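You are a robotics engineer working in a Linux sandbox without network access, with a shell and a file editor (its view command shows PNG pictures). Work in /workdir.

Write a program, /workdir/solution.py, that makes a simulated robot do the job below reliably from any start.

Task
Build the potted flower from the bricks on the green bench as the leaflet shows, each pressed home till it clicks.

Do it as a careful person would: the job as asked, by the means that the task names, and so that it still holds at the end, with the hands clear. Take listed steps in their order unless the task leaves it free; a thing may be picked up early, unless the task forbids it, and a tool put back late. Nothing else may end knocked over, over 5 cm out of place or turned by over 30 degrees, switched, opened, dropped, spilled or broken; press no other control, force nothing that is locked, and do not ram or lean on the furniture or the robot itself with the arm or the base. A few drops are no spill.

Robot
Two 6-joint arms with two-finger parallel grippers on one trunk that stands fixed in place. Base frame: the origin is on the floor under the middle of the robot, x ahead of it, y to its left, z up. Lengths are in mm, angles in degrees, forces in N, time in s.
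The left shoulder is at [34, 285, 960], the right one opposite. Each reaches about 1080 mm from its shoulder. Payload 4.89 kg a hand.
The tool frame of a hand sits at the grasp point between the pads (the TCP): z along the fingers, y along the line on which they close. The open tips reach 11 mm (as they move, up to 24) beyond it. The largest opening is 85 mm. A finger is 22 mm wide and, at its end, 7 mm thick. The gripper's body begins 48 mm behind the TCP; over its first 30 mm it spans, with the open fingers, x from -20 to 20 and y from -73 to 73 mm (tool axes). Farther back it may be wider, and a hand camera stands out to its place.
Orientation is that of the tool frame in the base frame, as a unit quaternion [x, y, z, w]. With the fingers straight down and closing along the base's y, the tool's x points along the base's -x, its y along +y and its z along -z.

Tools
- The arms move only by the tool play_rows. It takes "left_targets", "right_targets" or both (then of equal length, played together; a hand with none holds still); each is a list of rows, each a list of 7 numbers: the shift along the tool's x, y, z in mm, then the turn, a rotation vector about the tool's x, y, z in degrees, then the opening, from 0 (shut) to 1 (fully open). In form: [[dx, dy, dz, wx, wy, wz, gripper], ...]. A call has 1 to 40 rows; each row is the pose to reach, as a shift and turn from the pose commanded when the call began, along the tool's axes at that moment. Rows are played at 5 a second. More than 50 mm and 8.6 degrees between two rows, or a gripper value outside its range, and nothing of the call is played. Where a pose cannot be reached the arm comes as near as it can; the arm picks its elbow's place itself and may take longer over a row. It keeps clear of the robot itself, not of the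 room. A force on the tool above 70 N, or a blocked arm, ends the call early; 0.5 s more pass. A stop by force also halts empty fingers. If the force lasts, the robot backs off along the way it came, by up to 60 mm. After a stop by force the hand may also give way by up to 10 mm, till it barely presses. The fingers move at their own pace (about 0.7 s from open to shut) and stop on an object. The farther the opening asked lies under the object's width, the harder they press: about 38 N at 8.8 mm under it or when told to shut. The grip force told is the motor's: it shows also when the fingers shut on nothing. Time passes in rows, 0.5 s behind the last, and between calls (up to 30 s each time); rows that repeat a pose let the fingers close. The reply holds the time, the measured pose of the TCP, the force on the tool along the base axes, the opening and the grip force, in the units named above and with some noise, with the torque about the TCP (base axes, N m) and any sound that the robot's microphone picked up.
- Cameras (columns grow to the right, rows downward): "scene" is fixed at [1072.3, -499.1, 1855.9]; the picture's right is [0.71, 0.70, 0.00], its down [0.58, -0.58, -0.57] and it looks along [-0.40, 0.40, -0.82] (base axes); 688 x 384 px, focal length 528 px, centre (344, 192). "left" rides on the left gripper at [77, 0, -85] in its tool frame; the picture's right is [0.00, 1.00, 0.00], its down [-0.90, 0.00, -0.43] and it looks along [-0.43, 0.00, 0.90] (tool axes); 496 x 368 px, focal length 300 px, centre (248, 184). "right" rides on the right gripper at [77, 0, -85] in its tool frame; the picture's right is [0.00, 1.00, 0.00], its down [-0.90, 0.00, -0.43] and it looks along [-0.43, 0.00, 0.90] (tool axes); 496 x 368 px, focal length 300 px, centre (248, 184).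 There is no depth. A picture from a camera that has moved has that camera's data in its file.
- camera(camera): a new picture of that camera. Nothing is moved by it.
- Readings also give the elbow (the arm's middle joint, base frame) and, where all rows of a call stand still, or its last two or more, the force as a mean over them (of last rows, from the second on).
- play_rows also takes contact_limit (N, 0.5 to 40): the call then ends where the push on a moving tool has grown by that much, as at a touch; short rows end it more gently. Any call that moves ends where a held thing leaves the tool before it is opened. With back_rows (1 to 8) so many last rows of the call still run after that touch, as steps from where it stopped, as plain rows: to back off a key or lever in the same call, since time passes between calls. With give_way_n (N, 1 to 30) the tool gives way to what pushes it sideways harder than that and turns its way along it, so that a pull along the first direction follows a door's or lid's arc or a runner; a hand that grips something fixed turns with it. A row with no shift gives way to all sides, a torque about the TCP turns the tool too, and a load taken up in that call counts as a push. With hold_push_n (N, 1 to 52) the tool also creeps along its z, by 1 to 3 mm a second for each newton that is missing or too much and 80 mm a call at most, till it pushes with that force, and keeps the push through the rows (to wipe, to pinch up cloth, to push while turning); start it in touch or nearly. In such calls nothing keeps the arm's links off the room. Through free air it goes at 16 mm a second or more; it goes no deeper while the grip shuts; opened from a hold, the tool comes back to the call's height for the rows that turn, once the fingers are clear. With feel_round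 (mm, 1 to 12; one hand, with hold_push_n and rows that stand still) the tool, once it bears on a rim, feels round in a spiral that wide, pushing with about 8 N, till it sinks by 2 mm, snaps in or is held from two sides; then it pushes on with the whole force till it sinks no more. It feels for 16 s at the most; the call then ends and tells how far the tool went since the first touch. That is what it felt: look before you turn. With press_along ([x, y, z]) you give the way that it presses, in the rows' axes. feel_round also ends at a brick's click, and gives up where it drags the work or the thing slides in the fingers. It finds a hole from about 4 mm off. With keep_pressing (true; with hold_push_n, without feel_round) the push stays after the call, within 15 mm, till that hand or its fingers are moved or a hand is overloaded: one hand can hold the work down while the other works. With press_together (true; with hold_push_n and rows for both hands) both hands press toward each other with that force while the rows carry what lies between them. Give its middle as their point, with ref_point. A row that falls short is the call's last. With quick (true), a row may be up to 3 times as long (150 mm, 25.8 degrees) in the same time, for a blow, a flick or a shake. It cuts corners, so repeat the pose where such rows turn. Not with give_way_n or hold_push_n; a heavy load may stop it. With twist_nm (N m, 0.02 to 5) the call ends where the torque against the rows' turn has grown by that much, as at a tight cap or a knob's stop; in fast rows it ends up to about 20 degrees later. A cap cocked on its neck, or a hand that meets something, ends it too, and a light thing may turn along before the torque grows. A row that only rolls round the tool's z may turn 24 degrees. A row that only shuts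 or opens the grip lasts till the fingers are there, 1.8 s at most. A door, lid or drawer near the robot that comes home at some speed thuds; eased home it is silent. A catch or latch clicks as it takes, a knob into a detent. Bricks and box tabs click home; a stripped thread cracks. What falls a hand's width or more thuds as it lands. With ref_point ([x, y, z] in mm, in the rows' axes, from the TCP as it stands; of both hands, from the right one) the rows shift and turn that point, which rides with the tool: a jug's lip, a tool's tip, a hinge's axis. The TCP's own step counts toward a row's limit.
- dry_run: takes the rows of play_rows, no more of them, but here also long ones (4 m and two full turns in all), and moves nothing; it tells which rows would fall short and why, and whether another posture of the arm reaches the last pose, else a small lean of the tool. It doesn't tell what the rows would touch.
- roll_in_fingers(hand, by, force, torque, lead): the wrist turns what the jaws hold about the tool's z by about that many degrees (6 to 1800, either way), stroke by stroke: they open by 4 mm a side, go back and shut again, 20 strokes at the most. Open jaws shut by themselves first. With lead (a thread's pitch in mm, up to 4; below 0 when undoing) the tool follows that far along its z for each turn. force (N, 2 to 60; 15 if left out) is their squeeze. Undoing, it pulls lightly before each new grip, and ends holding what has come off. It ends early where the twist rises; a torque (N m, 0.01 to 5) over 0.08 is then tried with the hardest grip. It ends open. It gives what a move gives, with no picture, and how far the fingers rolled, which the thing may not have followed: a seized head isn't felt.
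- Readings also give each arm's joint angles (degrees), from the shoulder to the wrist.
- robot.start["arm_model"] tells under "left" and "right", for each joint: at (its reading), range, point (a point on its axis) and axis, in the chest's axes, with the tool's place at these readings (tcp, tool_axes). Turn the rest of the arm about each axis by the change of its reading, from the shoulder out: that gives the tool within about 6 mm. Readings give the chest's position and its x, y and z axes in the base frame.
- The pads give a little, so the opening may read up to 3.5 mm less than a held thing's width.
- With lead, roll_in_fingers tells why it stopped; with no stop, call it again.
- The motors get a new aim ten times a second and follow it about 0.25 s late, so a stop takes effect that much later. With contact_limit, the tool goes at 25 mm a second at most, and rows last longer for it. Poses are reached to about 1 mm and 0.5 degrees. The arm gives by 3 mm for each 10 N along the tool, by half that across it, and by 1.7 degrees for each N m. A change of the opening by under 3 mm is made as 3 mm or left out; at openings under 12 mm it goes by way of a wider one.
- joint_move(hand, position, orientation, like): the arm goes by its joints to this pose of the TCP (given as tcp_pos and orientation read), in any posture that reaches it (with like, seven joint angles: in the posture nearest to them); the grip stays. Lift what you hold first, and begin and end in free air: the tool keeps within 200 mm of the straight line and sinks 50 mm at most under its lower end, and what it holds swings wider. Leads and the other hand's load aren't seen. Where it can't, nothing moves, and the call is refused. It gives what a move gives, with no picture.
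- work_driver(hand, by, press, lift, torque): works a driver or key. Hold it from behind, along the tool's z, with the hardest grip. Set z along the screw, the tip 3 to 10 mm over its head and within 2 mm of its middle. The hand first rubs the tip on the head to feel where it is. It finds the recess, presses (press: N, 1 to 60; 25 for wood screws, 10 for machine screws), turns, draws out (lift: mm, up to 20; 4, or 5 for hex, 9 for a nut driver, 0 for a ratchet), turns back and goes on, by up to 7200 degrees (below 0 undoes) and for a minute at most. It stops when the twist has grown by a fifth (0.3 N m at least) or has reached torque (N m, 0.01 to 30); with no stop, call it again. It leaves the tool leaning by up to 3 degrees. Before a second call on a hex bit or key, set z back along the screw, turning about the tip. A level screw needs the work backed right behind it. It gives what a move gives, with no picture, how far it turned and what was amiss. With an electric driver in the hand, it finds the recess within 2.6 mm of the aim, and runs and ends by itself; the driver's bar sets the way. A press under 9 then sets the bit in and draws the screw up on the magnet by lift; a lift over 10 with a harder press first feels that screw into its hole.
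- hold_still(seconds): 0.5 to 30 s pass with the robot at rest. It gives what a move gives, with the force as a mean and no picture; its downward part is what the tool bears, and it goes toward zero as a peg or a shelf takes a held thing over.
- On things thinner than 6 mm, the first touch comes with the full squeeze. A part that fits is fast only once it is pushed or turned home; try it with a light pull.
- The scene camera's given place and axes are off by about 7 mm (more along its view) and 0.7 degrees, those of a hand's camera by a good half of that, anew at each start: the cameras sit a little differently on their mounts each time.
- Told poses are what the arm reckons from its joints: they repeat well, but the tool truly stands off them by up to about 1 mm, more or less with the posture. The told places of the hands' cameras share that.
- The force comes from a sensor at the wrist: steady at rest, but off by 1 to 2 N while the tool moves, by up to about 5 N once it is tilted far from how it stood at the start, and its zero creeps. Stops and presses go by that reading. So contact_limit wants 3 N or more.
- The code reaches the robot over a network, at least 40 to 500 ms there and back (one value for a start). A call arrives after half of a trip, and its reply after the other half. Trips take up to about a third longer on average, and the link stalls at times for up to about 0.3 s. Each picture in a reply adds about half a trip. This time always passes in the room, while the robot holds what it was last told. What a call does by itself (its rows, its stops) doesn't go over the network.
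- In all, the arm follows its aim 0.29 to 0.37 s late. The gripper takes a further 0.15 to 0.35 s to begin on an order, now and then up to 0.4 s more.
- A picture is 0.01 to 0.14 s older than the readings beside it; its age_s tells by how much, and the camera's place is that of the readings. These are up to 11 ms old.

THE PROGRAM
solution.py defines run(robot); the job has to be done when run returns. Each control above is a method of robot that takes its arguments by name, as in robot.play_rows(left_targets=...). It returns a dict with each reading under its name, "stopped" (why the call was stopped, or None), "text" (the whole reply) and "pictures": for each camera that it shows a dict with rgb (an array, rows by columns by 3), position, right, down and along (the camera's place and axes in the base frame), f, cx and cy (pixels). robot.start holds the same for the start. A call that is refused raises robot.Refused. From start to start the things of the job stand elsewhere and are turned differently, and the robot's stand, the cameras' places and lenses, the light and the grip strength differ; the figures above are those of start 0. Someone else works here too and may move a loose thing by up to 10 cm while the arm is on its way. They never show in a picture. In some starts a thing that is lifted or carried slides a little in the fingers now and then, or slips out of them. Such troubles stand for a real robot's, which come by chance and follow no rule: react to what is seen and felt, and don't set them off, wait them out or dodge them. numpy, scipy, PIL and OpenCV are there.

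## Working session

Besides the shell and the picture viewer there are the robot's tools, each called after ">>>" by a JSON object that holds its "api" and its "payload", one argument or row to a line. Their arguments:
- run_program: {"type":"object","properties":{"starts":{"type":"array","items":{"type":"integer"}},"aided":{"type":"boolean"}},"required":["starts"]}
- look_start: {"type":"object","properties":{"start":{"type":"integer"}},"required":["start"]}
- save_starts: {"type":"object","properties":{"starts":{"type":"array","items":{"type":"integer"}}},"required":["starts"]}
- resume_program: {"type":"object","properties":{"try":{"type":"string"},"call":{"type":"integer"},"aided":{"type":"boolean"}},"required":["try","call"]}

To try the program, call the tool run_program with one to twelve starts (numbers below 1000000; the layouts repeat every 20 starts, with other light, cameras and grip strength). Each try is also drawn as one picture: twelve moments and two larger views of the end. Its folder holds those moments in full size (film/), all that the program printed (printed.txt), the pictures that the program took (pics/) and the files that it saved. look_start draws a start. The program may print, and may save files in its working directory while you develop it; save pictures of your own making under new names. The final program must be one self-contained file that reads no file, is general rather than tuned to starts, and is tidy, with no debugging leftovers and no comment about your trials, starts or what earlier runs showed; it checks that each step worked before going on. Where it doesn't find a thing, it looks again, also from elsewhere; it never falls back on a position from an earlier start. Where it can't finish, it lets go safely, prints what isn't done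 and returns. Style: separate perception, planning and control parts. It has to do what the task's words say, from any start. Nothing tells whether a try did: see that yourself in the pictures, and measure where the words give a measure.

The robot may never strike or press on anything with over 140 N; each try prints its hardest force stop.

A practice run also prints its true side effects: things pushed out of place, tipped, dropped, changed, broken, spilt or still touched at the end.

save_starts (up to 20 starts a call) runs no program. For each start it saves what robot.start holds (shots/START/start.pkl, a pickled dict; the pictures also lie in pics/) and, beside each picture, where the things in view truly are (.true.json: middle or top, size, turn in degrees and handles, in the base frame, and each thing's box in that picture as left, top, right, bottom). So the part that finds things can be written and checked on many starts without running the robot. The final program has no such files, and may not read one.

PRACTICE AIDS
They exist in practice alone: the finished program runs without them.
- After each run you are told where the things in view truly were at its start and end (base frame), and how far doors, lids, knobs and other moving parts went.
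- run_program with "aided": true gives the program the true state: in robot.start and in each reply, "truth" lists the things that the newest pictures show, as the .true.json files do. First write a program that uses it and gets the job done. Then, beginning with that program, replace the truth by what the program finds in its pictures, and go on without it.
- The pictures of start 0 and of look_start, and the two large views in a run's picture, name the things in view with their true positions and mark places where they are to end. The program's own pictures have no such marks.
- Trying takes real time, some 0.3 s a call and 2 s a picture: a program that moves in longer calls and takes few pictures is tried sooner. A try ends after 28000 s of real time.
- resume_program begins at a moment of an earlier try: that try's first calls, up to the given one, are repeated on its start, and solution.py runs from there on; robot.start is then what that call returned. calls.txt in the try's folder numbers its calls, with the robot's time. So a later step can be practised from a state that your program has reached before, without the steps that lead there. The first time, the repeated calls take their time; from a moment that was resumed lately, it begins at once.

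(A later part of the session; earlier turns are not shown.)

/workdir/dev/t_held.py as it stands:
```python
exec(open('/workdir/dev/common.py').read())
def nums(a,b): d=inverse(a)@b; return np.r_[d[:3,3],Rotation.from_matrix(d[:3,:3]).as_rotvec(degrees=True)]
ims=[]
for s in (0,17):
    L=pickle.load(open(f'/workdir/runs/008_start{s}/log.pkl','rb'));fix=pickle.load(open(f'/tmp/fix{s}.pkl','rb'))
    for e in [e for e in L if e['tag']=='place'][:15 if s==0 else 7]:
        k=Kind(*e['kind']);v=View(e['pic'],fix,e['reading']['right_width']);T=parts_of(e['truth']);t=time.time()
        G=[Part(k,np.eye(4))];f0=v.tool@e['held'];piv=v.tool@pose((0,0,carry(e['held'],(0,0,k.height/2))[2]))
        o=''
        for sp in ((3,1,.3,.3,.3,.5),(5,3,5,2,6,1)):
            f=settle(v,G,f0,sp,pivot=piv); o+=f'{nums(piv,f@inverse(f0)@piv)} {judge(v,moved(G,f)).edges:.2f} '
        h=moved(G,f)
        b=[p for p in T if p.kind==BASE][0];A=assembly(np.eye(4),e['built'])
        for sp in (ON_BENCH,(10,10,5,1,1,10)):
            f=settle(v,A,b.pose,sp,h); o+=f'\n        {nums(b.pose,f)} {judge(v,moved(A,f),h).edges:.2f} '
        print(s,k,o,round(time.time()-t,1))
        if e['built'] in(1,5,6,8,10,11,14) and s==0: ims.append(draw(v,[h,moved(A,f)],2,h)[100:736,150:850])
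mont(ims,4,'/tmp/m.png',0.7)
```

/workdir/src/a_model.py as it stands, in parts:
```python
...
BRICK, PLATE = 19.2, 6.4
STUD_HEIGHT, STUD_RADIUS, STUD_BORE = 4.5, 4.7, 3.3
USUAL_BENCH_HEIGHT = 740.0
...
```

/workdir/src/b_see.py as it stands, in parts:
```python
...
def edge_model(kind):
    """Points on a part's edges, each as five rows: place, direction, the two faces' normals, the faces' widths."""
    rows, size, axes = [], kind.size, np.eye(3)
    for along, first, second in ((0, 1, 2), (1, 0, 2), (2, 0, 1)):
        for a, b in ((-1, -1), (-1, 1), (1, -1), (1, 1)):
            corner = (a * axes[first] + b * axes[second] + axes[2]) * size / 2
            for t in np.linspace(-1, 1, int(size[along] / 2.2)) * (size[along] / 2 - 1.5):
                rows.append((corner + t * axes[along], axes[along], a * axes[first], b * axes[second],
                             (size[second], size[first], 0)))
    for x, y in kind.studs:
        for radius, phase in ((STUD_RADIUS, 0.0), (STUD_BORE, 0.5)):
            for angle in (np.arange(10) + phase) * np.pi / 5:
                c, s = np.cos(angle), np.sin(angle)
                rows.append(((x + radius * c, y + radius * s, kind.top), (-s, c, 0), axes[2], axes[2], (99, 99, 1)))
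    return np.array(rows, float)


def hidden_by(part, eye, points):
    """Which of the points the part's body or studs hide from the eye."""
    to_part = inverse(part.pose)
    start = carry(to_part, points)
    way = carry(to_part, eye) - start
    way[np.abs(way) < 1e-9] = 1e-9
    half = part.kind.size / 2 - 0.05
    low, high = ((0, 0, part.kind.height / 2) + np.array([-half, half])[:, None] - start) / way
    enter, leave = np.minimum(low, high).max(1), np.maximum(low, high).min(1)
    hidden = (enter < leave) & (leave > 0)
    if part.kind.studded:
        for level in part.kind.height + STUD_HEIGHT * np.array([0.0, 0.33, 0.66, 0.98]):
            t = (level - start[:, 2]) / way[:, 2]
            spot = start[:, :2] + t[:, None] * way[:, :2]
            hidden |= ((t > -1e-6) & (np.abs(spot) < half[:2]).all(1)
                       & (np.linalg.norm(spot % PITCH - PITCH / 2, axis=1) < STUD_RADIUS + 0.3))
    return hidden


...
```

```bash
cd /workdir; sed -i 's/STUD_HEIGHT, STUD_RADIUS, STUD_BORE = 4.5, 4.7, 3.3/STUD_HEIGHT, STUD_RADIUS, STUD_BORE, BEVEL = 4.2, 4.65, 2.85, 0.15/' src/a_model.py
sed -i 's/    rows, size, axes = \[\], kind.size, np.eye(3)/    rows, size, axes = [], kind.size - (2 * BEVEL, 2 * BEVEL, 0), np.eye(3)/; s/half = part.kind.size \/ 2 - 0.05/half = part.kind.size \/ 2 - (BEVEL, BEVEL, 0) - 0.05/' src/b_see.py
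cd dev; python3 t_cal.py; python3 t_held.py | paste - - - | sed 's/  */ /g; s/\t//g'
```

```text
0.4574086666107178 [np.float32(0.95), np.float32(0.9), np.float32(0.92), np.float32(0.95), np.float32(0.84), np.float32(0.86)]
[ -2.62   3.65  -2.72   0.07  -0.08  -0.21 597.56 -28.22 171.13] 0.9118161388599851
joint [ -2.41   3.91  -2.7    0.14  -0.14  -0.18 597.55 -28.21 171.08] [598. -29.] 171.0
[597.48 -28.08 739.77] [ -0.02  -0.03 171.08] [0.94 1.   1.  ]
[597.69 -28.38 739.83] [  0.02  -0.01 171.08] [0.9 1.  1. ]
[597.47 -28.18 740.09] [  0.01   0.   171.08] [0.92 1.   1.  ]
[597.5  -28.25 739.92] [ -0.01  -0.19 171.13] [0.96 1.   1.  ]
[597.55 -28.24 739.95] [  0.01  -0.16 170.97] [0.8 1.  1. ]
[597.46 -28.2  740.21] [  0.04  -0.   171.03] [0.86 1.   1.  ]
0.4470226764678955 [np.float32(0.95), np.float32(0.95), np.float32(0.94), np.float32(0.95), np.float32(0.8), np.float32(0.88)]
[  1.88   1.1   -2.55   0.12  -0.17  -0.29 629.64 -95.64 175.18] 0.7209374365936863
joint [  2.22   1.2   -2.65   0.15  -0.27  -0.5  629.64 -95.64 175.37] [629. -96.] 175.0
[629.89 -95.53 740.2 ] [ -0.11   0.03 175.37] [0.95 1.   1.  ]
[629.57 -95.72 739.88] [  0.22  -0.07 175.33] [0.95 1.   1.  ]
[629.75 -95.64 740.  ] [  0.04   0.18 175.32] [0.94 1.   1.  ]
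[629.5  -95.66 740.06] [ -0.18  -0.1  175.4 ] [0.95 0.95 1.  ]
[630.33 -95.76 739.25] [ -0.08   0.06 175.35] [0.8 1.  1. ]
[629.79 -95.53 739.95] [ -0.11  -0.04 175.27] [0.88 1.   1.  ]
0 orange 2x4 brick [ 0.15 -0.13 -0.02 0.02 0.02 -0.09] 0.96 [ 0.2 -0.15 -0.09 0.13 0.1 -0.09] 0.96  [ 0.48 -0.69 -0.05 0. -0. 0.07] 0.94  [ 0.47 -0.68 -0.16 0.12 -0.1 0.05] 0.94 0.1
0 orange 2x4 brick [ 0.35 -0.14 0.06 -0.04 -0.05 0.16] 0.89 [ 0.28 -0.13 0.14 -0.11 -0.2 0.17] 0.88  [ 0.13 -0.28 -0.02 -0. 0. 0.31] 0.91  [ 0.2 -0.43 -0.2 -0.3 -0.13 0.36] 0.90 0.1
0 orange 2x4 brick [-0.89 -0.11 0.01 0.01 0.04 0.05] 0.94 [-0.88 -0.12 0.03 0.11 0.26 0.11] 0.94  [ 0.47 -0.8 0.04 -0. 0. 0.18] 0.93  [ 0.44 -0.81 0.14 -0.05 0.14 0.18] 0.93 0.1
0 orange 2x4 brick [ 0.63 -0.11 0.08 0.01 -0.02 -0.04] 0.89 [ 0.51 -0.13 0.26 0.05 -0.11 -0.06] 0.92  [-0.2 -0.88 0.09 -0. -0. 0.07] 0.89  [-0.13 -0.91 0.16 -0.11 -0.12 0.12] 0.89 0.1
0 black 2x4 plate [ 0.69 -0.17 0.1 0.02 0.04 -0.09] 0.88 [ 0.5 -0.17 0.42 0.12 0.13 -0.04] 0.88  [-0.1 -0.16 0.02 -0.01 -0.01 0.18] 0.91  [ 0.05 -0.31 0.04 -0.25 -0.3 0.22] 0.90 0.2
0 black 2x4 plate [-0.33 -0.18 0.06 -0.04 -0.01 0.12] 0.87 [-0.61 -0.17 0.46 -0.21 -0.5 0.1 ] 0.87  [-0.02 -0.69 -0.01 -0. -0. -0.03] 0.83  [ 0.1 -0.75 -0.02 -0.13 -0.29 0.06] 0.83 0.2
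0 green 2x2 brick [ 0.47 -0.13 -0.03 -0.01 -0.02 0. ] 0.85 [ 0.62 -0.12 -0.38 -0.18 -0.42 -0. ] 0.86  [ 0.33 -0.45 -0.01 -0. -0.01 -0.1 ] 0.78  [ 0.43 -0.48 -0.14 -0.09 -0.3 -0.12] 0.78 0.2
0 green 2x6 plate [-0.46 -0.11 -0.03 -0. -0.05 0.06] 0.93 [-0.49 -0.12 -0. 0. -0.14 0.07] 0.93  [-0.06 -0.67 0.03 -0. -0. 0.18] 0.83  [-0.02 -0.7 0.05 -0.08 -0.17 0.2 ] 0.83 0.2
0 green 2x2 brick [-0.1 -0.2 0.01 0. -0.02 -0.02] 0.83 [-0.27 -0.2 0.16 0.01 -0.35 0.01] 0.84  [ 0.38 -0.95 0.07 -0.01 -0.01 -0.23] 0.87  [ 0.46 -1.01 0.16 -0.12 -0.08 -0.24] 0.87 0.2
0 red 2x4 brick [-0.23 -0.16 -0.1 -0.01 -0.13 -0.14] 0.91 [-0.19 -0.12 -0.26 -0.21 -0.43 -0.19] 0.93  [ 0.03 -0.79 0.04 -0.01 -0. -0.18] 0.84  [ 0.07 -0.84 0.17 -0.13 -0.04 -0.2 ] 0.85 0.2
0 yellow 2x2 brick [ 0.97 -0.19 0.02 0.01 -0. -0.05] 0.97 [ 0.87 -0.18 0.21 0.05 0.01 -0.1 ] 0.96  [ 0.67 -0.38 0. -0.03 -0. 0.16] 0.84  [ 0.7 -0.52 0.08 -0.21 -0.01 0.12] 0.85 0.3
0 red 2x2 brick [ 0.3 -0.13 0.01 0.02 -0.04 -0.05] 0.88 [ 0.18 -0.14 0.11 0.13 -0.37 -0.04] 0.88  [ 0.03 -0.84 0.03 -0.04 -0.01 0.59] 0.85  [ 0.1 -1.05 0.04 -0.28 -0.06 0.54] 0.87 0.3
0 red 2x2 brick [-0.44 -0.17 -0.01 -0. 0.02 -0.05] 0.90 [-0.43 -0.14 0.03 -0.02 0.76 -0.14] 0.91  [ 0.23 -0.5 0.18 -0.01 -0.02 0.06] 0.84  [ 0.43 -0.6 0.21 -0.12 -0.26 0.13] 0.84 0.3
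0 red 2x4 brick [-0.19 -0.12 -0.04 0.01 -0.06 0.07] 0.93 [-0.18 -0.14 -0.09 0.12 -0.22 0.13] 0.93  [ 0.44 -0.43 0.02 -0.01 -0.01 0.45] 0.84  [ 0.57 -0.47 0.1 -0.1 -0.21 0.42] 0.84 0.3
0 white 2x2 tile [-0.74 -0.1 0.02 0.01 0.02 -0.03] 0.97 [-0.88 -0.08 0.23 0.11 0.11 -0.04] 0.95  [ 0.41 -0.46 0. -0.02 -0.02 0.23] 0.82  [ 0.56 -0.54 0. -0.11 -0.25 0.2 ] 0.83 0.3
17 orange 2x4 brick [ 0.02 0.11 -0.13 0. -0.01 -0.11] 0.93 [ 0.28 0.11 -0.55 -0.01 0.03 -0.24] 0.94  [-0.6 -0.24 0.1 0. 0. 0.35] 0.94  [-0.59 -0.25 0.15 0.2 0.04 0.33] 0.93 0.1
17 orange 2x4 brick [ 0.14 0.05 0.01 -0.04 0.03 0.15] 0.90 [ 0.1 0.07 0.08 -0.12 0.17 0.2 ] 0.89  [ 0.01 0.09 0.03 -0. -0. 0.13] 0.92  [ 0.03 -0.01 0.2 -0.51 -0.11 0.15] 0.91 0.1
17 orange 2x4 brick [-0.42 0.03 -0.07 0.01 -0.06 -0.01] 0.91 [-0.39 -0.03 -0.33 0.33 -0.48 0.05] 0.89  [-0.09 -0.22 -0.01 0. 0. 0.02] 0.93  [-0.08 -0.17 -0.13 0.22 0.04 0.02] 0.93 0.1
17 orange 2x4 brick [-0.06 0.11 -0.05 0.02 -0.04 -0.03] 0.92 [ 0.12 0.04 -0.36 0.35 -0.51 0.14] 0.91  [-0.43 0.39 0.11 0. 0. 0.17] 0.88  [-0.43 0.39 0.44 0.15 0.31 0.13] 0.89 0.1
17 black 2x4 plate [-0.72 0.04 0.03 0.05 -0. -0.16] 0.85 [-1. -0.01 0.42 0.37 -0.21 -0.08] 0.85  [-0.4 0.04 0.12 0. 0. 0.04] 0.88  [-0.46 0.11 0.49 -0.01 0.09 0.03] 0.88 0.2
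17 black 2x4 plate [-0.6 0.03 0.05 0.05 -0.01 -0.25] 0.76 [-1.03 0. 0.62 0.53 -0.59 -0.33] 0.78  [-0.17 0.06 0.1 0.01 -0. 0.14] 0.81  [-0.16 0.17 0.25 0.12 -0.05 0.15] 0.81 0.2
17 green 2x2 brick [-0.73 0.17 -0.04 -0.02 -0.01 0.06] 0.91 [-0.32 0.13 -0.64 -0.17 -0.3 0.17] 0.92  [-0.73 -0.3 0.06 0.01 -0.01 -0.42] 0.82  [-0.61 -0.26 -0.05 0.23 -0.51 -0.42] 0.80 0.2
```

```bash
cd /workdir; grep -v '^    base' runs/008_start0/printed.txt | cut -c1-110 | sed 's/{}//; s/  */ /g' | head -150 | paste -sd'|' | sed 's/|==/\n==/g'; python3 - <<'E'
import pickle
c=pickle.load(open('/workdir/runs/008_start0/calls.pkl','rb'))['calls']
for n,kw,r in c:
    if 'hold_push_n' in kw and r.get('heard'): print(r['text']); break
for n,kw,r in c:
    if r.get('stopped'): print(r['stopped'])
E
```

```text
== 2 orange 2x4 brick gap 25.3 w 31.7 31.7 37.7 [([600.0, -13.0, 789.0], 1)] [601. -13. 807.]| offset [-1. -0.1 0. ]| push4 d [ 0.2 -0.2 3.1] F [-0.2 0.3 3. ] | push8 d [ 0.3 -0.1 3. ] F [-2.1 -0.9 7.5] | push12 d [ 0.2 -0.2 2.8] F [-1.3 0. 11.3] | push18 d [ 0.3 -0. 2.8] F [-3.1 -1.2 16.5] | push24 d [ 0.1 -0.1 0. ] F [-3.3 -1.3 21.1] click | unload d [-0.3 -0.8 0.3] F [-0.6 0.1 4.2] click 
== 2 orange 2x4 brick gap 35.1 w 63.7 63.7 37.4 [([600.0, -14.0, 758.0], 0), ([248.0, 155.0, 752.0], 0), ([59| offset [ 0. -0. 0.]| push4 d [-0.1 0.3 3.4] F [-1.2 -0.4 3.4] | push8 d [0.1 0.4 3.2] F [-2. -0.8 6.9] | push12 d [0.1 0.4 3. ] F [-2.2 -0.4 10.8] | push18 d [0. 0.3 0.6] F [-3.3 -0.6 16.2] | push24 d [ 0.4 0.5 -0.2] F [-4.8 -1.3 22.3] click | unload d [ 0.1 0. -0.1] F [-1.1 0.4 4. ] click 
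== 3 orange 2x4 brick gap 35.6 w 63.7 63.7 37.3 [([614.0, -32.0, 807.0], 1)] [614. -32. 820.]| offset [1.2 1.6 0. ]| push4 d [1.3 2.2 4.2] F [-1.7 -0.3 3.4] | push8 d [1.6 2.4 4.1] F [-2.8 -1. 7.5] | push12 d [1.6 2.4 4.1] F [-2.3 0.2 11.4] | unload d [1.1 1.9 4.2] F [-0.6 0.5 3. ] | offset [0. 0. 0.]| push4 d [-0.3 0.6 3.2] F [-1.6 0.1 3.2] | push8 d [-0.2 0.7 3.1] F [-2.5 -0.4 7. ] | push12 d [-0. 0.7 2.9] F [-3.7 -1. 11.5] | push18 d [0.3 0.7 2.6] F [-4.8 -1.5 17. ] | push24 d [-0.1 0.7 -0.2] F [-3.8 -0.5 21.1] click | unload d [-0.4 0.3 0.1] F [-0.4 1. 4.1] click 
== 3 orange 2x4 brick gap 38.4 w 63.7 63.7 37.5 [([614.0, -32.0, 777.0], 0), ([582.0, -27.0, 807.0], 0)] [582| offset [ 0. -0. 0.]| push4 d [0.1 0.2 4.4] F [-1.2 -0. 3.6] | push8 d [0.3 0.3 4.4] F [-2.3 -0.7 7.4] | push12 d [0.6 0.5 2.9] F [-1.8 0.3 10.1] | push18 d [0.6 0.5 2.8] F [-3.1 -0.3 17.3] | push24 d [ 0.4 0.4 -0.1] F [-3.9 -0.7 20.9] click | unload d [-0.4 0.5 -0. ] F [-0.7 0.1 4.5] click 
== 4 black 2x4 plate gap 21.2 w 63.7 63.7 37.3 [([599.0, -14.0, 820.0], 0)] [599. -13. 834.]| offset [-0.6 1.4 0. ]| push4 d [-0.4 1.9 4.4] F [-0.8 0.1 3.8] | push8 d [-0.4 1.9 4.4] F [-1.6 -0.4 7.8] | push12 d [-0.4 1.8 4.3] F [-2.6 -1. 11.9] | unload d [-0.4 1.8 4.4] F [-0.6 0.4 2.6] | offset [-0. 0. 0.]| push4 d [-0. -0.1 3.6] F [-0.4 1.1 3.4] | push8 d [ 0.1 -0. 3.3] F [-2.4 -0.6 7.7] | push12 d [ 0.1 -0. 3.2] F [-3.4 -1.2 11.3] | push18 d [0.1 0.1 2.8] F [-4.8 -2. 17. ] | push24 d [ 0.4 0.2 -0.9] F [-3.8 -1. 20.4] click | unload d [ 0.2 -0. -0.7] F [-0.1 0.5 3.9] click 
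== 4 black 2x4 plate gap 22.2 w 63.7 63.7 37.8 [([600.0, -14.0, 790.0], 0), ([594.0, -45.0, 820.0], 0)] [594.| offset [-0. 0. 0.]| push4 d [-0.4 -0.1 3.4] F [-1.4 0.2 3.4] | push8 d [-0.4 -0.1 3.3] F [-2.4 -0.4 7.5] | push12 d [-0.3 -0.1 3.1] F [-3.5 -1.1 11.5] | push18 d [-0.2 0. 2.4] F [-4.9 -1.8 16.9] | push24 d [ 0. 0.2 -1.4] F [-5.9 -2.3 21. ] click | unload d [ 0. 0.2 -1.4] F [-1. 0.5 3.6] click 
== 5 green 2x2 brick gap 10.3 w 31.7 31.7 38.1 [([596.0, -30.0, 833.0], 1)] [596. -31. 852.]| offset [ 1.2 -2.2 0. ]| push4 d [ 1.7 -2.5 4.1] F [-1.4 -0.2 3.5] | push8 d [ 1.8 -2.5 4. ] F [-2.2 -0.8 7.5] | push12 d [ 1.9 -2.4 4. ] F [-3.1 -1.3 11.7] | unload d [ 1.9 -2.5 4. ] F [-1.1 0.1 2.8] | offset [ 0. -0. 0.]| push4 d [-0.2 0.6 2.8] F [-0.6 -0.4 3.4] | push8 d [-0.1 0.6 2.8] F [-2.2 -0.8 7.6] | push12 d [-0.1 0.2 0.1] F [-1.8 0. 9.5] click | unload d [-0.5 -0.1 0.1] F [-0.6 0.7 2.8] click 
== 6 green 2x6 plate gap 28.7 w 31.7 31.7 37.8 [([596.0, -31.0, 846.0], 0)] [596. -31. 864.]| offset [-1.3 0.8 0. ]| push4 d [-0.7 0.2 3.2] F [-0.6 -0.3 3.1] | push8 d [-0.6 0.2 2.9] F [-2.1 -1.1 7.4] | push12 d [-0.7 0.3 0.3] F [-2.8 -1.2 9.6] click | unload d [-0.7 0.3 0.3] F [-1.4 -0.2 2.5] click 
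== 7 green 2x2 brick gap 38.0 w 31.7 31.7 38.1 [([596.0, -30.0, 858.0], 1)] [596. -30. 877.]| offset [-1.9 -0.6 0. ]| push4 d [-1.7 -0.2 4.7] F [-1.1 0.1 3.7] | push8 d [-1.6 -0.1 4.7] F [-1.8 -0.7 7.7] | push12 d [-1.5 0. 4.6] F [-1.1 0.8 11. ] | unload d [-1.9 -0.4 4.7] F [-0. 1.2 2.7] | offset [-0. -0. 0.]| push4 d [0.1 0. 3.5] F [-0.2 0.6 3.3] | push8 d [0.3 0.1 3.2] F [-2.4 -0.7 7.4] | push12 d [0.3 0.1 0.3] F [-2.4 -0.5 9.7] click | unload d [0.3 0.1 0.4] F [-0.5 0.9 2.2] click |MOVED red 2x4 brick [707. 124. 749.6] [705. 74. 749.6]
== 8 red 2x4 brick gap 15.2 w 31.7 31.7 38.0 [([596.0, -30.0, 877.0], 1)] [596. -30. 896.]| offset [1. 0.2 0. ]| push4 d [1.3 0.5 4.2] F [-1.6 -0.1 3.9] | push8 d [1.4 0.6 4.2] F [-2.3 -0.6 7.4] | push12 d [1.5 0.7 4.2] F [-3.2 -1.3 11.5] | unload d [1.5 0.6 4.3] F [-1.4 0.1 2.8] | offset [0. 0. 0.]| push4 d [ 0. -0.7 3.1] F [-1.1 -0.1 3.3] | push8 d [ 0.1 -0.6 2.9] F [-1.9 -0.7 7.1] | push12 d [ 0.3 -0.6 0. ] F [-3. -1.3 9.9] click | unload d [ 0.4 -0.6 0. ] F [-1.2 -0.4 3.1] click 
== 9 yellow 2x2 brick gap 38.0 w 31.7 31.7 37.6 [([596.0, -30.0, 897.0], 1)] [597. -30. 916.]| offset [ 0. -1. 0.]| push4 d [ 0.5 -0.3 3.2] F [-0.5 0.3 3.2] | push8 d [ 0.5 -0.3 3. ] F [-1.3 -0. 7.5] | push12 d [ 0.5 -0.3 0.2] F [-0.3 0.7 9.3] click | unload d [ 0.4 -0.4 0.2] F [-0.4 0.4 2.7] click 
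== 9 red 2x2 brick gap 38.0 w 31.7 31.7 37.9 [([626.0, -35.0, 897.0], 0)] [627. -35. 916.]| offset [-0. -0. 0.]| push4 d [-0.4 0.2 2.9] F [-0.9 0.7 2.8] | push8 d [-0.1 0.3 0.1] F [-1.5 0.2 5.3] click | unload d [-0.4 0. 0.1] F [-0.3 0.9 2.2] click 
== 9 red 2x2 brick gap 38.0 w 31.7 31.7 37.1 [([627.0, -35.0, 867.0], 0), ([564.0, -24.0, 897.0], 0)] [563. -| offset [-0. 0. 0.]| push4 d [-0.7 -0.2 2.5] F [-0.8 0.5 2.9] | push8 d [-0.4 -0.2 0.1] F [-1.8 0. 5.7] click | unload d [-0.4 -0.3 0.2] F [-1. 0.2 2.3] click 
== 10 red 2x4 brick gap 27.6 w 31.7 31.7 38.2 [([596.0, -31.0, 916.0], 0)] [595. -31. 935.]| offset [ 0.4 -1.5 0. ]| push4 d [ 0.3 -1.1 4.3] F [-0.5 0.4 3.7] | push8 d [ 0.4 -1. 4.2] F [-0.8 0. 7.6] | push12 d [ 0.4 -1. 4.1] F [-1.4 -0.4 11.8] | unload d [ 0.3 -1. 4.4] F [-0.4 0.6 2.4] | offset [ 0. -0. 0.]| push4 d [ 0.1 -0.5 3.4] F [-0.5 0. 3.3] | push8 d [ 0.2 -0.5 3.3] F [-1.4 -0.4 7.5] | push12 d [ 0.3 -0.4 3.1] F [-2.1 -0.9 11.4] | push18 d [ 0.3 -0.3 2.7] F [-3.3 -1.6 17.3] | push24 d [ 0.4 -0.2 0. ] F [-3.4 -1.5 21. ] click | unload d [ 0.3 -0.3 0.1] F [0. 0.6 3. ] click 
== 11 white 2x2 tile gap 32.3 w 31.7 31.7 37.8 [([597.0, -30.0, 928.0], 0)] [596. -30. 949.]| offset [-0.3 0.9 0. ]| push4 d [-0.3 1. 4.6] F [-0.7 0.9 3.5] | push8 d [-0.2 1. 4.5] F [-1.3 0.6 7.4] | push12 d [-0.1 1.1 4.4] F [-1.8 -0.2 11.4] | unload d [-0.2 1.1 4.5] F [-0.2 0.4 2.4] | offset [-0. 0. 0.]| push4 d [-0.4 0. 3.5] F [-0.5 0.4 3.3] | push8 d [-0.3 0. 3.4] F [-1. -0.1 7.3] | push12 d [-0.2 0. 3.1] F [-1.6 -0.5 11.1] | push18 d [-0.1 -0.1 0.3] F [-2.5 -0.8 15.5] click | unload d [-0.3 -0.2 0.4] F [-0.6 0.4 3.6] click 
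time_s: 90.4
left_tcp_pos: [249.5, 559.9, 1250.2]
left_orientation: [-0.258, 0.966, 0.001, 0.003]
left_contact_force: [0.3, -0.6, -0.1]
left_mean force: [0.45, -0.37, 0.12]
left_torque: [0.08, 0.06, 0.02]
left_width: 85.1
left_grip_force: 0.2
left_joint angles: [-71.1, -36.1, 0.0, 97.4, 61.4, 89.8, -41.3]
left_elbow: [-14.0, 180.9, 1303.1]
right_tcp_pos: [600.6, -13.3, 776.5]
right_orientation: [0.077, 0.997, 0.002, 0.002]
right_contact_force: [-3.5, -1.4, 23.0]
right_mean force: [-3.34, -1.31, 21.12]
right_torque: [0.13, 0.2, -0.03]
right_width: 31.7
right_grip_force: 37.7
right_joint angles: [25.5, 40.3, 0.0, 92.6, 133.2, 89.9, 34.2]
right_elbow: [304.9, -295.9, 1284.0]
right joints allow a turn about the tool's z of: [140.0, -210.0]
chest position: [-0.6, 0.0, 960.0]
chest axes: [[1.0, 0.0, 0.0005], [0.0, 1.0, 0.0], [-0.0005, 0.0, 1.0]]
heard: click
```

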